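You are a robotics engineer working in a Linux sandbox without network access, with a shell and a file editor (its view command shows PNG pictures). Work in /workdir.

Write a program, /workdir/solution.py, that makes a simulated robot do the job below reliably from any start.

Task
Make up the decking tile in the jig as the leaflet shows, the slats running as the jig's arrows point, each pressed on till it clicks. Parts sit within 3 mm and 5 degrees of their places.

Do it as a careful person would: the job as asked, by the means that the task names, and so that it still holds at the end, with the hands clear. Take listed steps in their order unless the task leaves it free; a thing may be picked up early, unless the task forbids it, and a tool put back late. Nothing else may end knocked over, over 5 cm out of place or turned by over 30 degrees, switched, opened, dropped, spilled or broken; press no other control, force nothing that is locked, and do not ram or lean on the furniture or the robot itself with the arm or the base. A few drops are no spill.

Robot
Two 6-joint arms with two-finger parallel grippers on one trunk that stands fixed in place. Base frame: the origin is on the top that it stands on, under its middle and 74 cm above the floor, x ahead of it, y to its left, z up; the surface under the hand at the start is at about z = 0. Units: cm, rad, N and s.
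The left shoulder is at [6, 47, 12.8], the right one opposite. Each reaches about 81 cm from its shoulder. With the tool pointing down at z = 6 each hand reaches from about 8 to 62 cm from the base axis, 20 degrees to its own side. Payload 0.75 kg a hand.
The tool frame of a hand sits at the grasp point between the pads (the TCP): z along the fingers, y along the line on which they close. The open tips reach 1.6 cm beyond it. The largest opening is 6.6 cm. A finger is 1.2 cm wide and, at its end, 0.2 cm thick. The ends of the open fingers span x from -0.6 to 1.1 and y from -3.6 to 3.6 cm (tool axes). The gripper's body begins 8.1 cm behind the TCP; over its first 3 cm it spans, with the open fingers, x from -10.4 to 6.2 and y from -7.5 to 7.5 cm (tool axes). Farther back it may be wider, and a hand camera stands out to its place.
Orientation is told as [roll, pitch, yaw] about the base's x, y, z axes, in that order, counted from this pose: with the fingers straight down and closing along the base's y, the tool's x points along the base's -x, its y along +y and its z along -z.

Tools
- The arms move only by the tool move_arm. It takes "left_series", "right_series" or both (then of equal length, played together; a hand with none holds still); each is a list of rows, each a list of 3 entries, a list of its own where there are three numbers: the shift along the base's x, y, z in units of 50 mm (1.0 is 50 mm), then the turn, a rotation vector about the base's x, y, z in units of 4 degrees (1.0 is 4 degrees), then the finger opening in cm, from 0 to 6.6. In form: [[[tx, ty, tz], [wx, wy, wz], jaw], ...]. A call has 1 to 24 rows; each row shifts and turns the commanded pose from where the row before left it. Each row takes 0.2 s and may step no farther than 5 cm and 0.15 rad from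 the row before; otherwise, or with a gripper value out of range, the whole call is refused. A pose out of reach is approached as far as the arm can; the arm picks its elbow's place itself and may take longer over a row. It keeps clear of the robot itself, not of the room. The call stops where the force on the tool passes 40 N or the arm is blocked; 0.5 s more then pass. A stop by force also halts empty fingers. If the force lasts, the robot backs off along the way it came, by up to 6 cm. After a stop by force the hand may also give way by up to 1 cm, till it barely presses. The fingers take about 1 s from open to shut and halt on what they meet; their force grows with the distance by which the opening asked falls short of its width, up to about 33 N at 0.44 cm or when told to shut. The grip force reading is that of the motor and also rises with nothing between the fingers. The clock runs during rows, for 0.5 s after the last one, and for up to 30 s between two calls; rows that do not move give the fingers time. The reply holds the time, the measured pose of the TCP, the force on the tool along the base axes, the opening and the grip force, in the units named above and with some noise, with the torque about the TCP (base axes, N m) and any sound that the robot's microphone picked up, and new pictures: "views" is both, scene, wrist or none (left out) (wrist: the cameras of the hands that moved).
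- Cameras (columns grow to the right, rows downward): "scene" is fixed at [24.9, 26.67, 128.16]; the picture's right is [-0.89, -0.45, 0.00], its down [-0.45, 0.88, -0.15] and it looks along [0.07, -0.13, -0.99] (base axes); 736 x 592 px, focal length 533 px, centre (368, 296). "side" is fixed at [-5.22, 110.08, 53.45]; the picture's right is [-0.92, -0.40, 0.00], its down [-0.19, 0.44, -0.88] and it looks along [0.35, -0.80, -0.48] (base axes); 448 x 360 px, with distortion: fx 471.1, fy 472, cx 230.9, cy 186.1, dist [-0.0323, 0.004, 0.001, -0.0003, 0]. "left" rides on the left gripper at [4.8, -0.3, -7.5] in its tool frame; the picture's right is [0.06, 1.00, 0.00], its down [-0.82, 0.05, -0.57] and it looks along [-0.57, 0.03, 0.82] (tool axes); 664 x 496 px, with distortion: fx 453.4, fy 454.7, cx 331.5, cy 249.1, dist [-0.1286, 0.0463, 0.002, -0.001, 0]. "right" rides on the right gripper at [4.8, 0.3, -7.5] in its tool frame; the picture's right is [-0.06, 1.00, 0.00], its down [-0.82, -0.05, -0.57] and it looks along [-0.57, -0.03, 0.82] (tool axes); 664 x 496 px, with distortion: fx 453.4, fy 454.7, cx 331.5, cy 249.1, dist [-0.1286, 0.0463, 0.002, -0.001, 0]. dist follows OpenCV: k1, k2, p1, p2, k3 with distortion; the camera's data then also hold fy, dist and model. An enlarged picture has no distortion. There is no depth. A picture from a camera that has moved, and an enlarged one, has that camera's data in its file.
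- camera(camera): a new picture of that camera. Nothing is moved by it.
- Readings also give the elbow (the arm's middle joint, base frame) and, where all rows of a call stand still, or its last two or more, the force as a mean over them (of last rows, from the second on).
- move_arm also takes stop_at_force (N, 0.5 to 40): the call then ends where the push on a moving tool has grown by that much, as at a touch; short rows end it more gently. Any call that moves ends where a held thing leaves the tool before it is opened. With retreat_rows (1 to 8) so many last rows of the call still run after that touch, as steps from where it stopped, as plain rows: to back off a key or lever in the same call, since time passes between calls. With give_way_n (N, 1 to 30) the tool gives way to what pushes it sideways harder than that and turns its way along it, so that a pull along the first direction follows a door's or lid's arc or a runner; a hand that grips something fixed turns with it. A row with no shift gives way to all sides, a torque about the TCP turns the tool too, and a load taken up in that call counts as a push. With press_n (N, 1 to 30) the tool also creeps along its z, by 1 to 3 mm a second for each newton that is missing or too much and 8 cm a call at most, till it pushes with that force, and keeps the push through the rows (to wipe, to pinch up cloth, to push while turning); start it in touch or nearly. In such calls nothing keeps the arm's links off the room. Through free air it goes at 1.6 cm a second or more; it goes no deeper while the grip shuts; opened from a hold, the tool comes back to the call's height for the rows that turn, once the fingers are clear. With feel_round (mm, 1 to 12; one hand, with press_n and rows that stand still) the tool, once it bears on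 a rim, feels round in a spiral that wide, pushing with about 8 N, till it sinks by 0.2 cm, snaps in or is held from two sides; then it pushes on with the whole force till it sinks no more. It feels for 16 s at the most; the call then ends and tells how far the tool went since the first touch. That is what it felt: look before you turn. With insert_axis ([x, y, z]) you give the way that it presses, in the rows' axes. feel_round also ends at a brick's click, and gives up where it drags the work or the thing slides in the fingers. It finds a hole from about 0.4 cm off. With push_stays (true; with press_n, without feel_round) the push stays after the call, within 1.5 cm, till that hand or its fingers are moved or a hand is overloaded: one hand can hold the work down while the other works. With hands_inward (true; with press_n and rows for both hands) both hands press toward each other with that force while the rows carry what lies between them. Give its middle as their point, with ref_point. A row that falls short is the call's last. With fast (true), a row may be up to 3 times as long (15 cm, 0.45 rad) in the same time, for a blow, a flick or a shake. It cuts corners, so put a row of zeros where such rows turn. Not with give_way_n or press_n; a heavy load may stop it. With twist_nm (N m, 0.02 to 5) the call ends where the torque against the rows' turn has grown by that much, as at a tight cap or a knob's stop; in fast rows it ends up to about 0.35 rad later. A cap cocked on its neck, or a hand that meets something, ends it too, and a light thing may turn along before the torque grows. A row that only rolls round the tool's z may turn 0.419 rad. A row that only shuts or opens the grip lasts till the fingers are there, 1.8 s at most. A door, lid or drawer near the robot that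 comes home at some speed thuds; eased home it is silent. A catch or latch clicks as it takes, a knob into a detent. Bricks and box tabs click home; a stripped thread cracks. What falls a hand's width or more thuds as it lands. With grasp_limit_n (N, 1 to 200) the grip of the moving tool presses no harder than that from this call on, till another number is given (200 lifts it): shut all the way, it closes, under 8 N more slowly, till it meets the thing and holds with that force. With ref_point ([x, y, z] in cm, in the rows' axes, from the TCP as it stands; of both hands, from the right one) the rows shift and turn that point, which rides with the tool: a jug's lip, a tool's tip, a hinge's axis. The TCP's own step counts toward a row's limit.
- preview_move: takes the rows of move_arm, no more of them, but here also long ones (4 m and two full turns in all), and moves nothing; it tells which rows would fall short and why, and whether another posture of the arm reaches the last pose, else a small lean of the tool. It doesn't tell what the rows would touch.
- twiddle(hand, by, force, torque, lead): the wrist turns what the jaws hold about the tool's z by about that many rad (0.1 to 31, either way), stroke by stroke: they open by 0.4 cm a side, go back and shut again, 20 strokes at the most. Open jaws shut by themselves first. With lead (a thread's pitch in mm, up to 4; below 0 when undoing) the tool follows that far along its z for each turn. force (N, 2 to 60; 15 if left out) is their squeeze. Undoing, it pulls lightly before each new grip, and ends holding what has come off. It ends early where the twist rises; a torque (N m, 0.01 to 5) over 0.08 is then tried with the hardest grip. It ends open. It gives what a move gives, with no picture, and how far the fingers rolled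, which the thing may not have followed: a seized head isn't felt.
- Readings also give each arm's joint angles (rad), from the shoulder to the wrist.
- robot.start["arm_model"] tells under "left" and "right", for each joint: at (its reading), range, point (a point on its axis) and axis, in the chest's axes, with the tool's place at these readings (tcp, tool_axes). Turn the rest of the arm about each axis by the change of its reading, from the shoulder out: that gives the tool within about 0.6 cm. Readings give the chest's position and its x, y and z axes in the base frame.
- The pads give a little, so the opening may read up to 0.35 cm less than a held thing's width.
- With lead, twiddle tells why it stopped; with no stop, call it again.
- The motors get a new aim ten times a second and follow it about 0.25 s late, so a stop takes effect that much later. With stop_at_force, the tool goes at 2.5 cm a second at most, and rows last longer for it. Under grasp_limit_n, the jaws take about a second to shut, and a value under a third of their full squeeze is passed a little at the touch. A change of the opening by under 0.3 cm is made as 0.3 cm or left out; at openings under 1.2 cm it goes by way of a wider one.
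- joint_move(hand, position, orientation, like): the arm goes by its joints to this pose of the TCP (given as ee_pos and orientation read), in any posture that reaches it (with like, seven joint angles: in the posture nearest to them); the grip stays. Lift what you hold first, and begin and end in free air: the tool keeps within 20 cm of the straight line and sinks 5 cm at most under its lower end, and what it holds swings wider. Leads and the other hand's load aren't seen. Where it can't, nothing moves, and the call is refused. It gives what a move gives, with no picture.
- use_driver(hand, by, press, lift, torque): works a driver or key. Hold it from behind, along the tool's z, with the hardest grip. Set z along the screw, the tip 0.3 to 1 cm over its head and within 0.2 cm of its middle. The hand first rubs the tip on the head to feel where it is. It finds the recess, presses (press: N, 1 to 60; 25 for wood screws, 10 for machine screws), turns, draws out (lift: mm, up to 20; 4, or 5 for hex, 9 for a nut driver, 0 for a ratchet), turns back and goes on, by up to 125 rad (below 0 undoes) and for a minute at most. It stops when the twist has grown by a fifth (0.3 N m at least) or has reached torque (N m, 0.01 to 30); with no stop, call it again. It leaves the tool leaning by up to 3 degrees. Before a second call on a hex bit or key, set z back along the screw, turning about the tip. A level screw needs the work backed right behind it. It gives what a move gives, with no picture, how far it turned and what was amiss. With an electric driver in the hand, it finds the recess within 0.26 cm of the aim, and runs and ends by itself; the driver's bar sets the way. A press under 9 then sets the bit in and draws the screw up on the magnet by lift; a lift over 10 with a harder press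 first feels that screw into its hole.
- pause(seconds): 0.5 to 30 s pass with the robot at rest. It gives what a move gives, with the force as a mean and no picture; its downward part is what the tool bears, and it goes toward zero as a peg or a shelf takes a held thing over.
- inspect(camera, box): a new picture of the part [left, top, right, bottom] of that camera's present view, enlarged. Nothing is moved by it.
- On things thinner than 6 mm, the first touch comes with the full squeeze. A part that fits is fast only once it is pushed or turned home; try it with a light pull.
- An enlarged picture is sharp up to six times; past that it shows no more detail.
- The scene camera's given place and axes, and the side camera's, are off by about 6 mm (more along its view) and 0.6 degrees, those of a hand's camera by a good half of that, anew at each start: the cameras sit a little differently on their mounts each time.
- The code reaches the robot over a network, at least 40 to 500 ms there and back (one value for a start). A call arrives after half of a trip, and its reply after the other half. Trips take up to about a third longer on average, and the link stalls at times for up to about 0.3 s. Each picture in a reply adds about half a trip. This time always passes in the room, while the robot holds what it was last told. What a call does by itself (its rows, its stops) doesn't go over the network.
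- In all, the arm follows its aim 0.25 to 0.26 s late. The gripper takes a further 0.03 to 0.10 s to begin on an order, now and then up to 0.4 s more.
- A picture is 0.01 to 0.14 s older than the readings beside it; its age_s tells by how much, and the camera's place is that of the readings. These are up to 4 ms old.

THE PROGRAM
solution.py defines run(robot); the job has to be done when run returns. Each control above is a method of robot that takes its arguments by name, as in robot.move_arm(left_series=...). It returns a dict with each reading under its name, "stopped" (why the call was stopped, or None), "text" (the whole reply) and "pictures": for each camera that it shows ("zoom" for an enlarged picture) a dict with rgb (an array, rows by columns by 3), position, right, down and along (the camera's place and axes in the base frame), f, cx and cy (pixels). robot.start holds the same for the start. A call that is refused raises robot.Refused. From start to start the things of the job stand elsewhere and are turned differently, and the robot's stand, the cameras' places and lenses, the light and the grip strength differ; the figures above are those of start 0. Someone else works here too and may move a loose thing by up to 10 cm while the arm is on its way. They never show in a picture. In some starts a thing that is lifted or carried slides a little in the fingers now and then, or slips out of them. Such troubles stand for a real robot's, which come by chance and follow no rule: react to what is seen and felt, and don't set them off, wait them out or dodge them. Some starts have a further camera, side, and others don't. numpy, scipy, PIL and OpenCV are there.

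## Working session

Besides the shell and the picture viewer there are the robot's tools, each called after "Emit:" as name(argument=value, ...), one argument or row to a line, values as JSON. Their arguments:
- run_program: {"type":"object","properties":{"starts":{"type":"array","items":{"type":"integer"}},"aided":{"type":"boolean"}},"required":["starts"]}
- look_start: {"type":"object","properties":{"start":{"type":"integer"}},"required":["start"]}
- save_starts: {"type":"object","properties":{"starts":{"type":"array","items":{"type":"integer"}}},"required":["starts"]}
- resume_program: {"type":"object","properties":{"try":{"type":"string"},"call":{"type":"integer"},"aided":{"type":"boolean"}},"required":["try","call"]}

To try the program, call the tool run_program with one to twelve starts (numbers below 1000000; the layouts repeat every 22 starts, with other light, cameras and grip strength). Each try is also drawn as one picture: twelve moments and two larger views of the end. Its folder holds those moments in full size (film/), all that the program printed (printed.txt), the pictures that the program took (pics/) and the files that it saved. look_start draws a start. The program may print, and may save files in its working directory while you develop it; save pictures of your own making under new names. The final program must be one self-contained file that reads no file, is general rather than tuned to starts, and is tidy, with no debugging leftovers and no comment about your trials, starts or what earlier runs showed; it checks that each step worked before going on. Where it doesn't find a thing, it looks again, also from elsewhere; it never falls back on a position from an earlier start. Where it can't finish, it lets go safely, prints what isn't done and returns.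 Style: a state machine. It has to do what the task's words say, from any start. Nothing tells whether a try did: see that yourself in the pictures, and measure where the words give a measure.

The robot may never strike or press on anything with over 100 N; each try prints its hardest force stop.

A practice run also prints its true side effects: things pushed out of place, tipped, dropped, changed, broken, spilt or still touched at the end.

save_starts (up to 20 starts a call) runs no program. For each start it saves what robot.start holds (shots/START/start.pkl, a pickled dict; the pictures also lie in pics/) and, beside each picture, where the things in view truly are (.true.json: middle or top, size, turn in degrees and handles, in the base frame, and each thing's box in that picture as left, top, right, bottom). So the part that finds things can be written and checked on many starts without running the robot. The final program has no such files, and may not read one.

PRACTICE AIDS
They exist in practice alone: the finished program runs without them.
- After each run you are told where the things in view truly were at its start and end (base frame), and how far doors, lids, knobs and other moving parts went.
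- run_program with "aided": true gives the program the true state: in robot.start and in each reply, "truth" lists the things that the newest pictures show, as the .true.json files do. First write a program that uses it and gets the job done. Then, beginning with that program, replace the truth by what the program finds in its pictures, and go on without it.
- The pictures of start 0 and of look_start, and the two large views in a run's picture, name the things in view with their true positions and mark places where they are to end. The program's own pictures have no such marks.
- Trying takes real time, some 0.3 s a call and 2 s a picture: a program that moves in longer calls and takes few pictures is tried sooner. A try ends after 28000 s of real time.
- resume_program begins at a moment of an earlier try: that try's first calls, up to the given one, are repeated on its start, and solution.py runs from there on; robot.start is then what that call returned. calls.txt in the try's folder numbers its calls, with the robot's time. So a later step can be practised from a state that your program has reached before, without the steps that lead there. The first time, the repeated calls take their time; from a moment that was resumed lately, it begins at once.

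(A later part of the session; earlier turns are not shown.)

```bash
cd /workdir && ls && wc -l src/*.py dev/*.py && ls runs | tail -20
```

```text
dev
pics
runs
shots
solution.py
src
start0
surv
tmp
   138 src/10_geometry.py
   282 src/20_shapes.py
   308 src/30_vision.py
   231 src/50_arm.py
   243 src/60_planner.py
   235 src/70_world.py
   437 src/80_job.py
     2 dev/build.py
    92 dev/ex1.py
    23 dev/ex2.py
    29 dev/expl.py
    10 dev/gather.py
   125 dev/hooks.py
    32 dev/kin.py
    45 dev/lib.py
    11 dev/ov.py
    16 dev/prev.py
    20 dev/prev2.py
    76 dev/vis.py
  2355 total
023_start3
024_start1
024_start11
024_start14
024_start16
024_start18
024_start19
024_start4
024_start5
024_start6
024_start8
025_start19
026_start10
026_start12
026_start13
026_start15
026_start17
026_start19
026_start7
026_start9
```

```bash
cd /workdir && cat src/80_job.py
```

```text
# ---------------------------------------------------------------- the job

State = enum.Enum('State', 'FIND_JIG CALIBRATE SURVEY SEARCH PLAN PUSH APPROACH GRIP CARRY SET_DOWN PUT_BACK '
                           'SEAT CHECK PRESS FINISH DONE')
PICTURE = dict(rest=2, views='wrist')  # ends a move with a picture taken at rest


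def backed_off(tool, height):
    """The tool drawn back along its fingers till they are that much higher, unless they lie flat."""
    return tool @ frame(origin=(0, 0, height / min(tool[2, 2], -0.7)))


class Job:
    """A state machine: each state is a method that does one step, checks it and returns the next state."""

    MOST_MOVES = 80

    def __init__(self, robot):
        self.robot, self.world = robot, World(robot)
        self.moves = self.searches = self.strokes = self.refusals = 0
        self.trouble = ''
        self.arm = self.part = self.place = self.places = self.planner = None
        self.turn = self.number = self.spot = None

    def step(self, state):
        try:
            return getattr(self, state.name.lower())()
        except self.robot.Refused as refusal:
            self.refusals += 1
            self.trouble = f'the robot refused a call ({refusal})'
            for arm in self.world.arms:
                arm.restart()
            if self.refusals > 6:
                return self.report()
            if self.world.having('held'):
                return State.PUT_BACK
            return State.SURVEY if self.refusals < 4 and self.moves else State.FINISH

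    # ---- what the states share

    def move(self, arm, target, margin=1.5, **options):
        """Take the tool to the target over what is in the way."""
        hull = [BODY_HULL, finger_hull(max(arm.jaw, arm.opening))]
        hull += [apply(part.state, part.kind.underside) for part in self.world.having('held') if part.holder is arm]
        stations = self.world.terrain(margin).route(arm, target, np.vstack(hull))
        return stations is not None and arm.travel(stations, **options)

    def park(self):
        """Take both hands to the sides, out of the scene camera's view."""
        for arm in self.world.arms:
            waist = np.sign(arm.chain.shoulder[1]) * np.radians(60)
            home = hand_pose((*(arm.chain.shoulder + 21 * rot_z(waist)[:, 0])[:2], 22), waist)
            for _ in range(3):
                if apart(arm.tool(), home) < 5 or self.move(arm, home):
                    break
                arm.line(backed_off(arm.tool(), 5))

    def use(self, arm):
        if arm is not self.arm:
            self.park()
        self.arm = arm

    def make_planner(self, terrain):
        return Planner(terrain, self.world.arms, self.part.kind, self.places)

    def give_up(self, trouble):
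        self.trouble = trouble
        return State.FINISH

    def blame_grip(self):
        self.part.surcharge[self.world.arms.index(self.arm), self.number] += 0.8
        self.part.surcharge += 0.25

    def blame_place(self):
        self.place.surcharge[self.world.arms.index(self.arm)] += 0.4

    def lost(self):
        """The part isn't where it should be: look for it."""
        self.part.lose()
        self.searches = 0
        return State.SURVEY

    def holding(self):
        return abs(self.arm.opening - self.part.kind.width + 0.1) < 0.5

    def dropped(self):
        self.part.lose()
        self.arm.line(raised(self.arm.tool(), 2))
        return self.lost()

    def look_at_held(self, view):
        """Check how the part sits in the fingers. A small difference is left to the earlier measure."""
        world, part = self.world, self.part
        saved, before = world.belief.save(), part.state
        pivot = np.r_[0, 0, 0, part.state[1, :3]]  # a part that slides sinks, and turns about the line of the grip
        world.belief.loosen(part.index, spread(0.06, 0.55, 0.015, 0.012) + 0.04 ** 2 * np.outer(pivot, pivot))
        seen = world.fit(view, self.arm, [part], 0.5)
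        slide = np.abs(difference(before, part.state))
        if not seen or (slide[:3].max() < 0.2 and slide[3:].max() < 0.03):
            world.belief.restore(saved)
            world.belief.loosen(part.index, spread(0.02, 0.02, 0.004, 0.003))
            world.fit(view, self.arm, [part], 0.5, seek=False)
        return seen

    def look_at_work(self, view):
        world = self.world
        return world.fit(view, self.arm, [world.jig] + world.having('seated'), 0.4)

    def line_up(self, height, slack):
        """Bring the held part exactly over its place. Returns whether it is still held."""
        if self.holding():
            view = self.arm.view()
            self.look_at_held(view)
            self.look_at_work(view)
            self.arm.settle(raised(self.goal(), height), self.part.state,
                            slack * np.array((0.08, 0.08, 0.15, 0.02, 0.015, 0.012)), 4)
        return self.holding()

    def lower(self, height, **options):
        self.arm.line(raised(self.goal(), height) @ inverse(self.part.state), step=0.7, touching=True, **options)

    def ease_in(self):
        """Put the held mat down on the jig's floor; if it catches on something, feel for the way in."""
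        def down():
            return self.part.pose[2, 3] - self.goal()[2, 3] < 0.5

        self.lower(0.9)
        self.arm.push_down(4, 5)
        if not down():
            self.arm.push_down(8, 3, feel_round=4)
        self.arm.follow([self.arm.q], touching=True)
        return down()

    def goal(self):
        return self.spot if self.place is None else self.place.pose @ self.turn

    def let_go(self, **options):
        """Open the fingers and draw them back; the part is taken to lie where it was held."""
        pose = self.part.pose
        self.arm.grip(self.part.kind.opening)
        self.part.lies(pose, False)
        self.arm.line(backed_off(self.arm.tool(), 3.2), **options)

    def gripping_pose(self):
        """Where the tool takes hold of the part. One that lies on other things is gripped as deep as they allow."""
        part, kind = self.part, self.part.kind
        if not part.perched:
            return part.pose @ self.turn @ kind.grips[self.number]
        tool = levelled(part.pose @ level(0, 0, 1), part.pose[2, 3]) @ self.turn @ kind.grips[self.number]
        terrain = self.world.terrain(without=[part])
        room = terrain.gap(terrain.tight, tool, finger_hull(kind.opening, (0, 0.5, 1, 2)))
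        return raised(tool, max(-room - 0.1, 0.1 - kind.tip_height))

    def squared(self):
        """The pose of the part once the closing fingers have set it square between them."""
        tool, grip = self.arm.tool(), self.turn @ self.part.kind.grips[self.number]
        held = inverse(tool) @ self.part.pose
        middle = apply(held, apply(grip, TIP))
        turn = rotation(np.cross(held[:3, :3] @ grip[:3, 1], (0, 1, 0)))
        return tool @ frame(turn, middle * (1, 0, 1)) @ shifted(held, -middle)

    def accept(self, place):
        """The part lies in this place: a slat is still to be pressed on."""
        self.place = place
        if place.base is not self.world.jig:
            return State.PRESS
        self.world.fill(place, self.part)
        return State.SURVEY

    # ---- the states

    def find_jig(self):
        world = self.world
        for _ in range(3):
            self.park()
            view = world.scene()
            world.find_leaflet(view)
            if world.find_fixture(view, world.camera, world.jig, JIG_FLOOR, TABLE):
                arrows = world.read_arrows(view, world.camera)
                if arrows:
                    world.lay_out(arrows)
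                    return State.CALIBRATE
        return self.give_up('the jig and its arrows were not found')

    def calibrate(self):
        """Look at the jig from several sides, to learn where the hands and the cameras truly are."""
        world = self.world
        world.jig.put(world.jig.pose, spread(1.4, 0.04, 0.002, 0.015))
        fingers = Body(world.belief, None, np.eye(4), FIXED)
        for arm in world.arms:
            tools = world.terrain(3.5).viewpoints(arm, world.jig.pose[:3, 3], (22, 30))
            taken, good, fingers_seen = [], 0, False
            while tools and good < 5 and len(taken) < 9:
                joints = arm.chain.joints(np.array(tools)) * (2, 2, 2, 1, 1, 0.5)
                novelty = [min((np.linalg.norm(q - other) for other in taken), default=0) for q in joints]
                taken.append(joints[np.argmax(novelty)])
                if not self.move(arm, tools.pop(np.argmax(novelty)), 3.5, **PICTURE):
                    continue
                view = arm.view()
                if not fingers_seen:
                    masks, view.masks = view.masks, view.masks[:0]
                    fingers.shape, fingers.holder = finger_shape(arm.opening), arm
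                    fingers_seen = world.fit(view, arm, [fingers], 0.6)
                    view.masks = masks
                good += world.fit(view, arm, [world.jig], 0.6) > 0
            self.park()
            if good < 2:
                return self.give_up(f'the {arm.side} hand camera does not make out the jig')
        world.jig.put(world.jig.pose, FIXED)
        world.camera.put(world.camera.pose, spread(0.6, 1.0, 0.011, 0.011))
        world.fit(world.scene(), world.camera, [world.jig], 0.5)
        world.camera.put(world.camera.pose, FIXED)
        return State.SURVEY

    def survey(self):
        world = self.world
        if not world.places:
            return State.FINISH
        self.park()
        view = world.scene()
        world.tidy = world.tidy or view
        world.find_leaflet(view)
        world.confirm(view)
        if world.having('lost'):
            world.discover(view, world.camera, TABLE)
        return State.SEARCH if world.having('lost') and not self.searches else State.PLAN

    def search(self):
        """Look for lost parts with the hands' cameras, first where they were last."""
        world = self.world
        self.searches += 1
        points = [np.array([x, y, 0.0]) for x in (8, 35, 60) for y in (-56, -28, 0, 28, 56)]
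        points.sort(key=lambda point: np.linalg.norm(point - world.having('lost')[0].pose[:3, 3]))
        for point in [world.having('lost')[0].pose[:3, 3]] + points:
            arm = min(world.arms, key=lambda arm: np.linalg.norm(arm.chain.shoulder - point))
            self.use(arm)
            arm.jaw = FULL_OPEN
            tools = world.terrain().viewpoints(arm, point, (34, 40))
            if tools and self.move(arm, tools[0], **PICTURE):
                x, y, _ = point
                world.discover(arm.view(), arm, (x - 20, x + 20, y - 20, y + 20), 0.25)
            if not world.having('lost'):
                break
        self.park()
        return State.PLAN

    def plan(self):
        """Choose the part, the arm and the grip for the next step of the leaflet."""
        world = self.world
        self.moves += 1
        if self.moves > self.MOST_MOVES:
            return self.give_up('too many attempts failed')
        kind = min((place.kind for place in world.places), key=KINDS.index)
        self.places = [place for place in world.places if place.kind is kind]
        parts = [part for part in world.having('loose') if part.kind.upright is kind]
        if not parts:
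            return State.SEARCH if self.searches < 2 else self.give_up(f'a {kind.name} was not found')
        parts = [part for part in parts if part.perched or part.kind is not kind][:1] or parts
        self.part = parts[0]
        self.planner = self.make_planner(world.terrain())
        picks = [self.planner.pick(part.pose, part.surcharge, not part.perched) for part in parts]
        self.part, (cost, arm, self.turn, self.number) = min(zip(parts, picks), key=lambda option: option[1][0])
        if not np.isfinite(cost) or self.part.surcharge.min() > 0.9:
            return State.PUSH
        self.use(arm)
        return State.APPROACH

    def push(self):
        """Push a part that can't be gripped toward where it can."""
        world, part = self.world, self.part
        self.strokes += 1
        part.surcharge *= 0
        stroke = self.make_planner(world.terrain(without=[part])).stroke(part.pose, world.terrain(), self.strokes)
        if stroke is None:
            return State.SURVEY if self.strokes % 4 else self.give_up(f'a {part.kind.name} is out of reach')
        arm, start, end = stroke
        self.use(arm)
        arm.jaw = 0.0
        if self.move(arm, raised(start, Planner.LIFT)):
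            arm.line(raised(start, 0.3), touching=True)
            arm.settle(start, np.eye(4), (0.25, 0.25, 0.2, 0.04, 0.04, 0.04), 2)
            arm.line(end, step=0.6, touching=True, rest=1)
            back = (start - end)[:3, 3]
            arm.line(raised(shifted(arm.tool(), 0.7 * back / np.linalg.norm(back)), Planner.LIFT))
        return self.lost()

    def approach(self):
        """Bring the open hand over the part and look at it."""
        arm, part, world = self.arm, self.part, self.world
        planned, tool = part.kind, self.gripping_pose()
        arm.jaw = part.kind.opening
        if not self.move(arm, backed_off(tool, (4.5 if part.perched else 2.8) / -tool[2, 2]), **PICTURE):
            self.blame_grip()
            return State.SURVEY
        view = arm.view()
        if part.perched:
            self.look_at_work(view)
        seen = world.examine(view, arm, part)
        if part.kind is not planned:
            return State.PLAN
        if not seen or any(other.coincides(part.pose, 1.5) and abs(other.pose[2, 3] - part.pose[2, 3]) < 0.9
                           for other in world.having('seated', 'clicked') if other.kind is part.kind):
            self.blame_grip()
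            return self.lost()
        place = world.place_under(part)
        return self.accept(place) if place and not part.pressed else State.GRIP

    def grip(self):
        arm, part, kind = self.arm, self.part, self.part.kind
        tool = self.gripping_pose()
        arm.line(backed_off(tool, 2.2))
        down = arm.line(backed_off(tool, 0.15), step=0.7, touching=True)
        if down and arm.tool()[2, 3] - tool[2, 3] < 0.75:
            arm.settle(tool, np.eye(4), (0.3, 0.15, 0.07, 0.025, 0.025, 0.03), 3)
            arm.grip(0, grasp_limit_n=kind.squeeze, views='wrist')
        part.pressed = False
        if not down or arm.jaw or not self.holding():
            self.blame_grip()
            arm.grip(kind.opening)
            arm.line(backed_off(arm.tool(), 3))
            return State.PLAN if part.perched else self.lost()
        if part.perched:
            part.put(self.squared(), PERCHED / 4)
        self.world.belief.loosen(part.index, spread(0.1, 0.02, 0.005, 0.03))
        self.world.fit(arm.view(), arm, [part], 0.5)
        part.status = 'held'
        part.put(inverse(arm.tool()) @ part.pose, spread(0.06, 0.04, 0.015, 0.008), arm)
        arm.line(raised(arm.tool(), Planner.LIFT), step=1.4)
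        return State.CARRY

    def carry(self):
        """Take the part over its place, or over a free spot from which it can be passed on."""
        arm, part = self.arm, self.part
        grip = inverse(part.state)
        for number, pose in self.planner.deliver(arm, grip, part.pose, part.kind.awkward[self.number]):
            arrived = self.holding() and self.move(arm, raised(pose, part.kind.hover) @ grip, **PICTURE)
            if not self.holding():
                return self.dropped()
            if arrived and (number is None or part.kind is not part.kind.upright):
                self.place, self.spot = None, pose
                return State.SET_DOWN
            if arrived:
                self.place, self.turn = self.places[number], inverse(self.planner.goals[number]) @ pose
                return State.SEAT
        self.blame_grip()
        return State.PUT_BACK

    def set_down(self):
        arm, part = self.arm, self.part
        self.look_at_held(arm.view())
        self.lower(0.1, rest=1)
        if not self.holding():
            return self.dropped()
        self.let_go()
        if lean(self.spot) > 0.1:  # it has tipped over
            return self.lost()
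        part.lies(levelled(part.pose, 0), False)
        return State.SURVEY

    def put_back(self):
        """Put the held part down on whatever is under it."""
        arm, part, terrain = self.arm, self.part, self.world.terrain()
        arm.line(raised(arm.tool(), 0.1 - terrain.gap(terrain.tight, part.pose, part.kind.underside)), touching=True)
        self.let_go()
        return self.lost()

    def seat(self):
        """Line the part up over its place by the hand's camera, lower it and let go."""
        kind = self.part.kind
        self.world.forget_play()
        self.arm.clicked = False
        if not self.line_up(kind.hover, 2.5):
            return self.dropped()
        for _ in range(3):
            self.lower(kind.ready, **PICTURE)
            if not self.line_up(kind.ready, 1):
                return self.dropped()
            if kind is not MAT or self.ease_in():
                break
        self.let_go(**PICTURE)
        return State.CHECK

    def check(self):
        """See whether the part lies in its place; if not, it is taken up again."""
        arm, part, world = self.arm, self.part, self.world
        view = arm.view()
        self.look_at_work(view)
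        seen = world.refit(view, arm, part, raised(self.goal(), 0.15), spread(0.25, 0.35, 0.05, 0.035), 0.5)
        if seen and world.place_under(part) is self.place:
            return self.accept(self.place)
        self.blame_place()
        part.perched = True
        return State.PLAN

    def press(self):
        """Press on the middle of the slat, with the fingertips, till it clicks."""
        arm, world = self.arm, self.world
        top = apply(self.place.pose, (0, 0, SLAT[2] + 0.9))
        angles = list(itertools.product(np.arange(16) * np.pi / 8, np.radians((20, 10, 0, -10, -20, -30, -40))))
        tools = np.array([hand_over(top, yaw, pitch) for yaw, pitch in angles])
        cost = (world.terrain().strain(arm, tools, 4) + 2 * np.square(angles)[:, 1]
                + 0.05 * np.abs(arm.chain.joints(tools) - arm.q).sum(1))
        tool = tools[cost.argmin()]
        arm.jaw = 1.5
        for force in (26, 30, 30):
            if arm.clicked or not self.move(arm, raised(tool, 1)):
                break
            arm.line(raised(tool, -0.5), touching=True)
            arm.push_down(force, 10)
            arm.line(raised(tool, 3), step=1.3)
        if not arm.clicked:
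            self.blame_place()
            self.part.perched = self.part.pressed = True
            return State.PLAN
        arm.clicked = False
        world.fill(self.place, self.part)
        return State.SURVEY

    def finish(self):
        self.park()
        return self.report()

    def report(self):
        missing = collections.Counter(part.kind.name for part in self.world.having('lost', 'loose', 'held'))
        if missing:
            print(f'Not done, since {self.trouble}. Still to be fitted:',
                  ', '.join(f'{count} x {name}' for name, count in missing.items()))
        else:
            print('The tile is made up, and every slat has clicked.')
        return State.DONE


def run(robot):
    job, state = Job(robot), State.FIND_JIG
    while state is not State.DONE:
        state = job.step(state)
```

```bash
cd /workdir && cat src/70_world.py && cat src/60_planner.py
```

```text
# ---------------------------------------------------------------- what is known of the table

TABLE = (-8, 88, -78, 78)
FIXED = np.zeros((6, 6))
FLAT = spread(0.5, 0.02, 0.002, 0.05)  # doubt about a part that lies on the table
PERCHED = spread(0.7, 0.8, 0.12, 0.07)  # and about one that lies on something else


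class Part(Body):
    """Its status is 'lost', 'loose', 'held', 'seated' (in the jig) or 'clicked' (one with its mat)."""

    def __init__(self, belief, kind):
        super().__init__(belief, kind.shape, np.eye(4), FIXED)
        self.kind, self.status, self.perched = kind, 'lost', False
        self.surcharge = np.zeros((2, len(kind.grips)))  # for each arm and grip, from failures
        self.place = None
        self.pressed = False  # in vain, as it lies now
        self.strayed = False  # it was lost once, and may lie any way up

    def become(self, kind):
        if kind is not self.kind:
            self.kind, self.shape, self.surcharge = kind, kind.shape, np.zeros((2, len(kind.grips)))

    def lies(self, pose, perched):
        self.status, self.perched = 'loose', perched
        self.put(pose, FIXED)

    def lose(self):
        self.status, self.strayed = 'lost', True
        self.put(self.pose, FIXED)
        self.become(self.kind.upright)

    def coincides(self, pose, distance):
        turn = wrap(heading(pose) - heading(self.pose), 2 * np.pi / self.kind.shape.symmetry)
        return apart(pose, self.pose) < distance and abs(turn) < 0.2


class Place:
    """Where a part belongs, on the jig or on a mat."""

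    def __init__(self, kind, base, offset):
        self.kind, self.base, self.offset = kind, base, offset
        self.surcharge = np.zeros(2)  # for each arm, from failures

    @property
    def pose(self):
        return self.base.pose @ self.offset


class World:
    def __init__(self, robot):
        self.robot, self.belief = robot, Belief()
        self.arms = [Arm(robot, side, self.belief) for side in ('left', 'right')]
        self.camera = FixedCamera(self.belief, None, View(robot.start['pictures']['scene']).given_pose, FIXED)
        self.jig = Body(self.belief, jig_shape(), np.eye(4), FIXED)
        self.leaflet = Body(self.belief, leaflet_shape(), np.eye(4), FIXED)
        self.fixtures = []  # the jig and the leaflet, once they are found
        self.parts = [Part(self.belief, kind) for kind in KINDS for _ in range(kind.count)]
        self.places = []  # those still to be filled
        self.tidy = None  # the scene as it looked after the latest place was filled

    def having(self, *status):
        return [part for part in self.parts if part.status in status]

    def standing(self):
        return self.fixtures + self.having('loose', 'seated')

    def terrain(self, margin=1.5, without=()):
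        low = [body for body in self.standing() if body is not self.leaflet and body not in without]
        tall = [body for body in self.fixtures if body is self.leaflet]
        return Terrain([arm.chain.shoulder for arm in self.arms], low, tall, margin)

    def scene(self):
        return View(self.robot.camera(camera='scene')['pictures']['scene'])

    def fit(self, view, eye, bodies, least=0.6, seek=True):
        """Fit the bodies to the view. Returns how well they were found, or 0 with nothing changed."""
        saved = self.belief.save()
        others = [body for body in self.standing() + self.having('held')
                  if body not in bodies and (apart(body.pose, bodies[0].pose) < 30 or body is self.leaflet)]
        share = fit(view, eye, bodies, others, seek)
        if share >= least:
            return share
        self.belief.restore(saved)
        return 0.0

    def refit(self, view, eye, body, pose, doubt, least=0.6, seek=True):
        """Fit one body afresh from this guess, and hold it fixed there."""
        body.put(pose, doubt)
        share = self.fit(view, eye, [body], least, seek)
        body.put(body.pose, FIXED)
        return share

    def find_fixture(self, view, eye, body, height, area, yaws=None):
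        """Find the jig or the leaflet."""
        before = body.pose
        for _, pose in view.outlines(eye.camera(), body.shape, area, height, 0.6, yaws)[:3]:
            if self.refit(view, eye, body, pose, FLAT, 0.5):
                self.fixtures += [] if body in self.fixtures else [body]
                return True
        body.put(before, FIXED)
        return False

    def find_leaflet(self, view):
        if self.leaflet not in self.fixtures or not self.refit(view, self.camera, self.leaflet, self.leaflet.pose, FLAT, 0.5):
            self.find_fixture(view, self.camera, self.leaflet, 0, (30, 85, -45, 45), np.radians(np.arange(-40, 41, 2.5)))

    def read_arrows(self, view, eye):
        """For each quarter of the jig the heading of its arrow, or None if one of them isn't clear."""
        brightness, arrows = np.log(view.rgb.mean(2) + 6), {}
        along, across = np.r_[-2.4:-0.8:0.2, 1:2.5:0.2], np.arange(-0.3, 0.31, 0.1)
        for i, j in CORNERS:
            lines = []
            for yaw in (0, np.pi / 2):
                camera = inverse(self.jig.pose @ level(i * ARROW_CENTRE, j * ARROW_CENTRE, 0, yaw)) @ eye.camera()
                lines.append(view.ground(brightness, camera, along, across, 0).min(1).mean())
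            if not abs(lines[0] - lines[1]) > 0.15:
                return None
            arrows[i, j] = np.argmin(lines) * np.pi / 2
        return arrows

    def lay_out(self, arrows):
        self.jig.shape = jig_shape(arrows)
        self.places = [Place(JOINER, self.jig, level(0, 0, -POCKET_DEPTH))]
        self.places += [Place(MAT, self.jig, level(i * MAT_CENTRE, j * MAT_CENTRE, 0, yaw))
                        for (i, j), yaw in arrows.items()]

    def place_under(self, part):
        """The open place that the part lies in, if any."""
        kind = part.kind
        for place, turn in itertools.product(self.places, kind.turns):
            miss = apply(inverse(place.pose @ turn) @ part.pose, kind.underside) - kind.underside
            if place.kind is kind and (np.abs(miss) < kind.leeway).all():
                return place
        return None

    def forget_play(self):
        """What sits in the jig has some play there, which is measured anew each time."""
        for part in self.having('seated'):
            part.put(part.place.pose, spread(0.06, 0.005, 0.001, 0.006))

    def fill(self, place, part):
        self.places.remove(place)
        part.place, self.tidy = place, None
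        if place.base is self.jig:
            part.status = 'seated'
            part.put(place.pose, FIXED)
        else:
            part.status = 'clicked'
            part.put(place.pose, FIXED)
            place.base.shape = place.base.shape.joined(part.shape, place.offset)
        if part.kind is MAT:
            self.places += [Place(DARK if row else PALE, part, level(0, row * SLAT_PITCH, SLAT_SEAT))
                            for row in (-1, 0, 1)]

    def confirm(self, view):
        """Check in the scene picture that the parts on the table are still where they were."""
        for part in self.having('loose'):
            if not part.perched and not self.refit(view, self.camera, part, part.pose, FLAT / 4, 0.65, False):
                part.lose()

    def discover(self, view, eye, area, cell=0.4):
        """Look in this view for the parts that are lost.

        The jig's pattern can mimic a part, so there only what is new to the scene camera counts.
        """
        camera, terrain = eye.camera(), self.terrain()
        if self.leaflet in self.fixtures:
            view.masks = np.concatenate([view.masks, move_solids(inverse(camera), self.leaflet.solids())])
        kinds = {part.kind for part in self.having('lost')}
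        kinds |= {part.kind.on_side for part in self.having('lost') if part.strayed and part.kind.on_side}
        candidates = [(score, kind, pose) for kind in kinds
                      for score, pose in view.outlines(camera, kind.shape, area, 0, cell)[:30]]
        for score, kind, pose in sorted(candidates, key=lambda candidate: -candidate[0]):
            lost = [part for part in self.having('lost') if part.kind is kind.upright]
            if not lost or any(other.kind.upright is kind.upright
                               and other.coincides(along_sight(camera, pose, other.pose[2, 3]), 3)
                               for other in self.having('loose', 'seated', 'clicked')):
                continue
            face = apply(pose, kind.shape.probes[:, 0])
            support = terrain.height(terrain.exact, face)
            perched = np.mean(support > 0.2) > 0.1
            new = eye is self.camera and view.change(self.tidy, apply(inverse(camera), face)) > 0.3
            if not new and (perched or score < 0.45):
                continue
            part = min(lost, key=lambda part: apart(part.pose, pose))
            guess = along_sight(camera, pose, np.percentile(support, 70)) if perched else pose
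            part.shape = kind.shape
            share, pose = max(((self.refit(view, eye, part, guess @ level(0, 0, 0, turn), FLAT, 0.4), part.pose)
                               for turn in ((0, np.pi / 2) if kind is MAT else (0,))), key=lambda trial: trial[0])
            part.shape = part.kind.shape
            if share > 0.65 or (share and new):
                part.become(kind)
                part.lies(pose, perched or share < 0.65)

    def examine(self, view, eye, part):
        """Fit a loose part in a close view. One that has fallen may lean, or lie on its side or its back."""
        start = levelled(part.pose, part.pose[2, 3])
        part.put(part.pose, PERCHED if part.perched else FLAT)
        if not self.fit(view, eye, [part], 0.9 if part.perched or part.strayed else 0.6):
            merit, kind, pose = max(self.poises(view, eye, part, start), key=lambda trial: trial[0])
            if merit < 0.55:
                return False
            part.become(kind)
            part.perched = lean(pose) > 0.07 or pose[2, 3] > 0.5
            part.put(*((pose, PERCHED / 9) if part.perched else (levelled(pose, 0), FLAT)))
            if not self.fit(view, eye, [part], 0.55):
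                return False
        if part.strayed and part.kind.on_back and view.shows_hole(inverse(part.pose) @ eye.camera()):
            part.become(part.kind.on_back)
        return True

    def poises(self, view, eye, part, start):
        """Try the ways in which a part may lie near this level pose: (merit, kind, pose) of each."""
        side = part.kind.upright.on_side
        flat = part.kind.upright if part.kind is side else part.kind
        guesses = [(flat, roll, pitch) for roll in (0, -0.3, 0.3, -0.65, 0.65) for pitch in (0, -0.22, 0.22)]
        guesses += [(side, roll, 0) for roll in (0, -0.3, 0.3) if side]
        saved = self.belief.save()
        for kind, roll, pitch in guesses:
            pose = start @ frame(rot_y(pitch) @ rot_x(roll))
            part.shape = kind.shape
            part.put(raised(pose, max(-apply(pose, kind.underside)[:, 2].min(), 0)), PERCHED)
            share, pose = self.fit(view, eye, [part]), part.pose
            part.shape = part.kind.shape
            self.belief.restore(saved)
            sunk = max(-0.3 - apply(pose, kind.underside)[:, 2].min(), 0)
            yield share - sunk - 0.1 * lean(pose), kind, pose


def along_sight(camera, pose, height):
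    """The pose, slid along the camera's line of sight to this height."""
    sight = camera[:3, 3] - pose[:3, 3]
    return shifted(pose, sight * (height - pose[2, 3]) / sight[2])

# ---------------------------------------------------------------- planning

class Terrain:
    """Height maps of what stands on the table: exact, with a tight margin, and with a wide one.

    Tall things get the wide margin in both.
    """

    CELL, CORNER, SIZE = 0.25, np.array([-30.0, -95.0]), np.array([500, 760])

    def __init__(self, shoulders, low, tall, margin):
        self.exact, high = self.draw(low), self.draw(tall)
        posts = [((0, 0), 3, 4.8), ((0, 0), 99, 2.6)]  # the mast, then the arms' bases
        for shoulder in shoulders:
            posts += [(shoulder[:2], 1.5, 10), (shoulder[:2], 18, 9.3)]
        for centre, height, radius in posts:
            cv2.circle(high, self.cell(np.array(centre))[::-1].tolist(), int(radius / self.CELL), height, -1)
        high = self.widen(high, margin)
        self.tight = np.maximum(self.widen(self.exact, self.CELL), high)
        self.wide = np.maximum(self.widen(self.exact, margin), high)

    def cell(self, points):
        return np.clip(((points[..., :2] - self.CORNER) / self.CELL + 0.5).astype(int), 0, self.SIZE - 1)

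    def widen(self, heights, margin):
        size = 2 * round(margin / self.CELL) + 1
        return cv2.dilate(heights, cv2.getStructuringElement(cv2.MORPH_ELLIPSE, (size, size)))

    def draw(self, bodies):
        heights = np.zeros(self.SIZE, 'f4')
        for body in bodies:
            outline, solids = apply(body.pose, body.shape.points), body.solids().astype('f4')
            (i0, j0), (i1, j1) = self.cell(outline.min(0) - 2), self.cell(outline.max(0) + 2)
            xy = (np.mgrid[i0:i1, j0:j1].transpose(1, 2, 0) * self.CELL + self.CORNER).astype('f4')
            for planes in solids:
                slope = np.where(np.abs(planes[:, 2]) < 1e-6, 1e-6, planes[:, 2])
                z = (planes[:, 3] - xy @ planes[:, :2].T) / slope
                top, bottom = z[..., slope > 0].min(-1), z[..., slope < 0].max(-1)
                heights[i0:i1, j0:j1] = np.maximum(heights[i0:i1, j0:j1], np.where(top > bottom, top, 0))
        return heights

    def height(self, layer, points):
        cells = self.cell(points)
        return layer[cells[..., 0], cells[..., 1]]

    def gap(self, layer, poses, hull):
        """For each pose, the least height of the hull's points over the layer."""
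        points = apply_each(poses, hull)
        return (points[..., 2] - self.height(layer, points)).min(-1)

    def free_spots(self, underside, symmetry):
        """Poses on the table at which a part has room."""
        yaws = np.arange(0, 2 * np.pi / symmetry - 0.01, np.pi / 8)
        spots = np.tile(np.array([level(0, 0, 0, yaw) for yaw in yaws]), (24, 37, 1, 1, 1))
        spots[..., :2, 3] = np.mgrid[5:65:2.5, -45:46:2.5].transpose(1, 2, 0)[:, :, None]
        spots = spots.reshape(-1, 4, 4)
        return spots[self.gap(self.wide, spots, underside) > -0.1]

    def strain(self, arm, tools, lift, opening=None):
        """The cost of each pose of the tool, with room to lift it; infinite where it can't be had.

        The fingers are minded if their opening is given.
        """
        reach, play, mast = np.minimum(arm.chain.margins(tools), arm.chain.margins(raised(tools, lift)))
        cost = penalty(reach - 0.7, 4.5) + 0.5 * penalty(play - 0.1, 0.25) + 0.5 * penalty(mast, 3)
        free = np.isfinite(cost)
        poses = tools[free]
        crowding = (0.5 * penalty(self.gap(self.tight, poses, BODY_HULL) - 0.3, 1.5)
                    + 0.3 * (self.gap(self.wide, poses, BODY_HULL) < 0))
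        if opening is not None:
            crowding += np.where(self.gap(self.tight, poses, finger_hull(opening - 0.6)) < -0.05, np.inf, 0)
            crowding += 0.6 * (self.gap(self.tight, poses, finger_hull(opening + 0.3)) < -0.05)
        cost[free] += crowding
        return cost

    def route(self, arm, target, hull):
        """Readings that take the tool to the target, if need be by way of an upright pose; or None."""
        chain, start = arm.chain, arm.tool()
        waist = chain.joints(np.array([start, target]))[:, 0].mean().clip(-0.9, 0.9)
        upright = hand_pose((*(chain.shoulder + 30 * rot_z(waist)[:, 0])[:2], 16), waist)
        for stops in ((start, target), (start, upright, target)):
            legs = [self.leg(chain, A, B, hull) for A, B in zip(stops, stops[1:])]
            if all(legs):
                return [arm.joints(T) for leg in legs for T in leg]
        return None

    def leg(self, chain, origin, target, hull):
        """Poses of the tool from the origin to the target, low over what is in the way; or None."""

        def describe(T):
            x, y, _ = chain.wrist(T)
            waist, yaw = np.arctan2(y, x), heading(T @ frame(DOWN))
            tilt = rotation_vector(rot_z(-yaw) @ T[:3, :3] @ DOWN)
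            return np.r_[waist, np.hypot(x, y), apply(T, TIP)[2], wrap(yaw - waist), tilt]

        def compose(waist, radius, height, yaw, *tilt):
            R = rot_z(waist + yaw) @ rotation(tilt) @ DOWN
            x, y, _ = chain.shoulder + radius * rot_z(waist)[:, 0] + chain.hand * R[:, 2]
            return frame(R, (x, y, height - R[2] @ TIP))

        start, end = describe(origin), describe(target)
        change = np.abs(end - start)
        length = np.hypot(change[0] * max(start[1], end[1]), change[1]) + 12 * change[3:].sum()
        t = np.linspace(0, 1, int(length / 3) + 3)
        distance = np.abs(t - t[:, None]) * max(length, 3)
        ceiling = np.maximum(self.wide, MAT_THICK + PIN_HEIGHT)  # a part may have been moved anywhere
        best, least = None, np.inf
        for (early, late), tuck, arch in itertools.product(((0, 1), (0, 0.5), (0.5, 1)), (0, 4, 10, 20), (0, 8)):
            turn = np.clip((t - early) / (late - early), 0, 1)
            way = start + (end - start) * np.c_[t, t, t, turn, turn, turn, turn]
            way[:, 1:3] += np.sin(np.pi * t)[:, None] * (-tuck, arch)
            poses = np.array([compose(*station) for station in way])
            need = np.maximum(1.2 - self.gap(ceiling, poses, hull), 0)
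            need[[0, -1]] = np.maximum(-self.gap(self.tight, poses[[0, -1]], hull), 0).clip(0, 2)
            lift = (need - 0.7 * distance).max(1)
            poses[:, 2, 3] += lift
            reach, play, mast = np.array(chain.margins(poses))[:, 1:-1].min(1)
            cost = (0.02 * tuck + 0.1 * arch + 0.05 * (late - early < 1) + 0.1 * lift.max()
                    + penalty(reach - 0.4, 1.5) + penalty(play - 0.04, 0.2) + penalty(mast, 2))
            if cost < least:
                best, least = [*poses, target], cost
        return best

    def viewpoints(self, arm, point, distances):
        """The poses of the tool from which its camera looks at the point, the easiest first."""
        tools = []
        for yaw, pitch, distance in itertools.product(np.arange(16) * np.pi / 8, (-0.35, 0, 0.3), distances):
            camera = hand_pose((0, 0, 0), yaw, pitch) @ arm.seat
            tools.append(shifted(camera, point - distance * camera[:3, 2] - camera[:3, 3]) @ inverse(arm.seat))
        tools = np.array(tools)
        cost = self.strain(arm, tools, 2) + penalty(self.gap(self.wide, tools, finger_hull(FULL_OPEN)) - 4, 2)
        order = np.argsort(cost)
        return list(tools[order[cost[order] < 1]])


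class Planner:
    """How parts of one kind get to their places, if need be by way of free spots on the table."""

    LIFT = 2.6

    def __init__(self, terrain, arms, kind, places):
        self.terrain, self.arms, self.kind = terrain, arms, kind
        self.spots = terrain.free_spots(kind.underside, kind.shape.symmetry)
        if kind is kind.upright:
            self.goals = np.array([place.pose for place in places])
            self.surcharges = np.array([place.surcharge for place in places])
        else:  # its goal is to be tipped over, where it has ample room to land and is easy to fetch again
            landings = terrain.free_spots(kind.upright.underside * (1.4, 1.8, 1), 1)[::5]
            self.goals = landings @ kind.tipping
            self.surcharges = np.repeat(Planner(terrain, arms, kind.upright, places).hardship(landings)[:, None], 2, 1)
        at_spots = np.array([self.on_table(arm, self.spots, kind.grips).min(1) + kind.awkward for arm in arms])
        at_goals = np.array([self.at_goals(arm, kind.grips).min(1) + 3 * kind.awkward for arm in arms])
        self.holding = at_goals.min(1)  # for each arm and grip, the cost of getting a held part home
        for _ in range(2):
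            self.from_spots = 1 + (at_spots + self.holding[:, None]).min((0, 2))
            self.holding = np.minimum(self.holding, (1.5 * at_spots + self.from_spots[:, None]).min(1, initial=np.inf))

    def tools(self, poses, grips):
        """The tool's poses, by pose of the part, turn of its symmetry, and grip."""
        return poses[:, None, None] @ self.kind.turns[:, None] @ grips

    def on_table(self, arm, poses, grips, fingers=True):
        return self.terrain.strain(arm, self.tools(poses, grips), self.LIFT, self.kind.opening if fingers else None)

    def at_goals(self, arm, grips):
        cost = self.terrain.strain(arm, self.tools(self.goals, grips), self.kind.hover)
        return 2 * cost + self.surcharges[:, self.arms.index(arm), None, None]

    def fetching(self, poses, fingers=True):
        """The cost of getting a part home from each pose, by pose, arm, turn and grip."""
        cost = np.stack([self.on_table(arm, poses, self.kind.grips, fingers) for arm in self.arms], 1)
        return cost + self.kind.awkward + self.holding[:, None]

    def pick(self, pose, surcharge, fingers):
        """The best way to take up a part at this pose: (cost, arm, turn, number of the grip)."""
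        cost = self.fetching(pose[None], fingers)[0] + surcharge[:, None]
        side, turn, grip = np.unravel_index(cost.argmin(), cost.shape)
        return cost.min(), self.arms[side], self.kind.turns[turn], grip

    def deliver(self, arm, grip, origin, awkward):
        """Where a part that is held so goes next, the best first: (number of the goal or None, pose)."""
        at_goals = self.at_goals(arm, grip[None])[..., 0] + 3 * awkward
        on_table = 1.5 * (self.on_table(arm, self.spots, grip[None])[..., 0] + awkward)
        poses = np.concatenate([self.goals, self.spots])[:, None] @ self.kind.turns
        cost = np.concatenate([at_goals, on_table + np.minimum(self.from_spots, 50)[:, None]])
        cost += 0.002 * np.linalg.norm(poses[..., :2, 3] - origin[:2, 3], axis=-1) - 0.03 * poses[..., :2, 0] @ origin[:2, 0]
        best = np.unravel_index(np.argsort(cost, None)[:12], cost.shape)
        return [(i if i < len(self.goals) else None, poses[i, j]) for i, j in zip(*best) if np.isfinite(cost[i, j])]

    def hardship(self, poses):
        """For each pose of a part, the cost of fetching it, or else more the farther it is out of reach."""
        reach, play, mast = np.stack([arm.chain.margins(self.tools(poses, self.kind.grips)) for arm in self.arms], 2)
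        lack = np.maximum(2 - reach, 0) + 6 * np.maximum(0.2 - play, 0) + np.maximum(-mast, 0)
        distance = np.min([np.linalg.norm(poses[:, :3, 3] - arm.chain.shoulder, axis=1) for arm in self.arms], 0)
        return np.minimum(self.fetching(poses).min((1, 2, 3)), 12) + lack.min((1, 2, 3)) + 2 * np.maximum(distance - 64, 0)

    def pushes(self, pose):
        """Ways to push a part across the table: (point of contact, normal there, direction, length, outcome)."""
        terrain, underside = self.terrain, self.kind.underside
        gyration = np.square(underside).sum(1).mean()
        overlap = min(terrain.gap(terrain.tight, pose, underside), 0) - 0.1
        for (inside, outside, _), slant in itertools.product(apply(pose, self.kind.shape.probes), (-0.65, -0.3, 0, 0.3, 0.65)):
            contact, normal = (inside + outside) / 2, (inside - outside) / np.linalg.norm(inside - outside)
            direction, moved = rot_z(slant) @ normal, pose
            for length in range(1, 8):
                point = contact + (length - 1) * direction
                lever = (point - moved[:3, 3]) * (1, 1, 0)
                turn = np.cross(lever, direction)[2] / (gyration + lever @ lever)
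                moved, slant = level(*(point + direction), turn) @ shifted(moved, -point), slant - turn
                if abs(slant) > 0.95 or terrain.gap(terrain.tight, moved, underside) < overlap:
                    break
                if length in (2, 4, 7):
                    yield contact, normal, direction, length, moved

    def stroke(self, pose, terrain, attempt):
        """The best push with shut fingers on a part that can't be gripped: (arm, from, to), or None.

        terrain shows the part, while the planner's own leaves it out. Each attempt differs a little.
        """
        run_up, variety = 0.8 + 0.25 * (attempt % 3), np.random.default_rng(attempt)
        top = self.kind.shape.probes[0, 0, 2]
        ways = list(itertools.product(np.arange(24) * np.pi / 12, np.radians((30, 0, -25, -38, -46, -52, -56)), (0.25, 0.55)))
        hands = np.array([hand_over((0, 0, pose[2, 3] + share * top), yaw, pitch) for yaw, pitch, share in ways])
        awkward = np.array([pitch ** 2 + share for _, pitch, share in ways]) + 0.3 * variety.random(len(ways))
        fingers = apply_each(hands, finger_hull(0, np.arange(0, 5, 0.25)))
        pushes = list(self.pushes(pose))
        hardship = self.hardship(np.array([pose] + [push[-1] for push in pushes]))
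        best, least = None, np.inf
        for gain, (contact, normal, direction, length, _) in sorted(zip(hardship[0] - hardship[1:], pushes),
                                                                   key=lambda option: -option[0]):
            if gain < max(0.1, -least):
                break
            foremost = np.where(fingers[..., 2] < contact[2], fingers @ normal, -np.inf).argmax(1)
            start = hands.copy()
            start[:, :2, 3] += (contact - run_up * direction - fingers[np.arange(len(hands)), foremost])[:, :2]
            middle, end = (shifted(start, (run_up + length) * direction * share) for share in (0.5, 1))
            for arm in self.arms:
                cost = (terrain.strain(arm, start, 1.6, 1.2) + self.terrain.strain(arm, middle, 0, 1.2)
                        + self.terrain.strain(arm, end, 1.6, 1.2)) / 3 + awkward - gain
                if cost.min() < least:
                    best, least = (arm, start[cost.argmin()], end[cost.argmin()]), cost.min()
        return best
```

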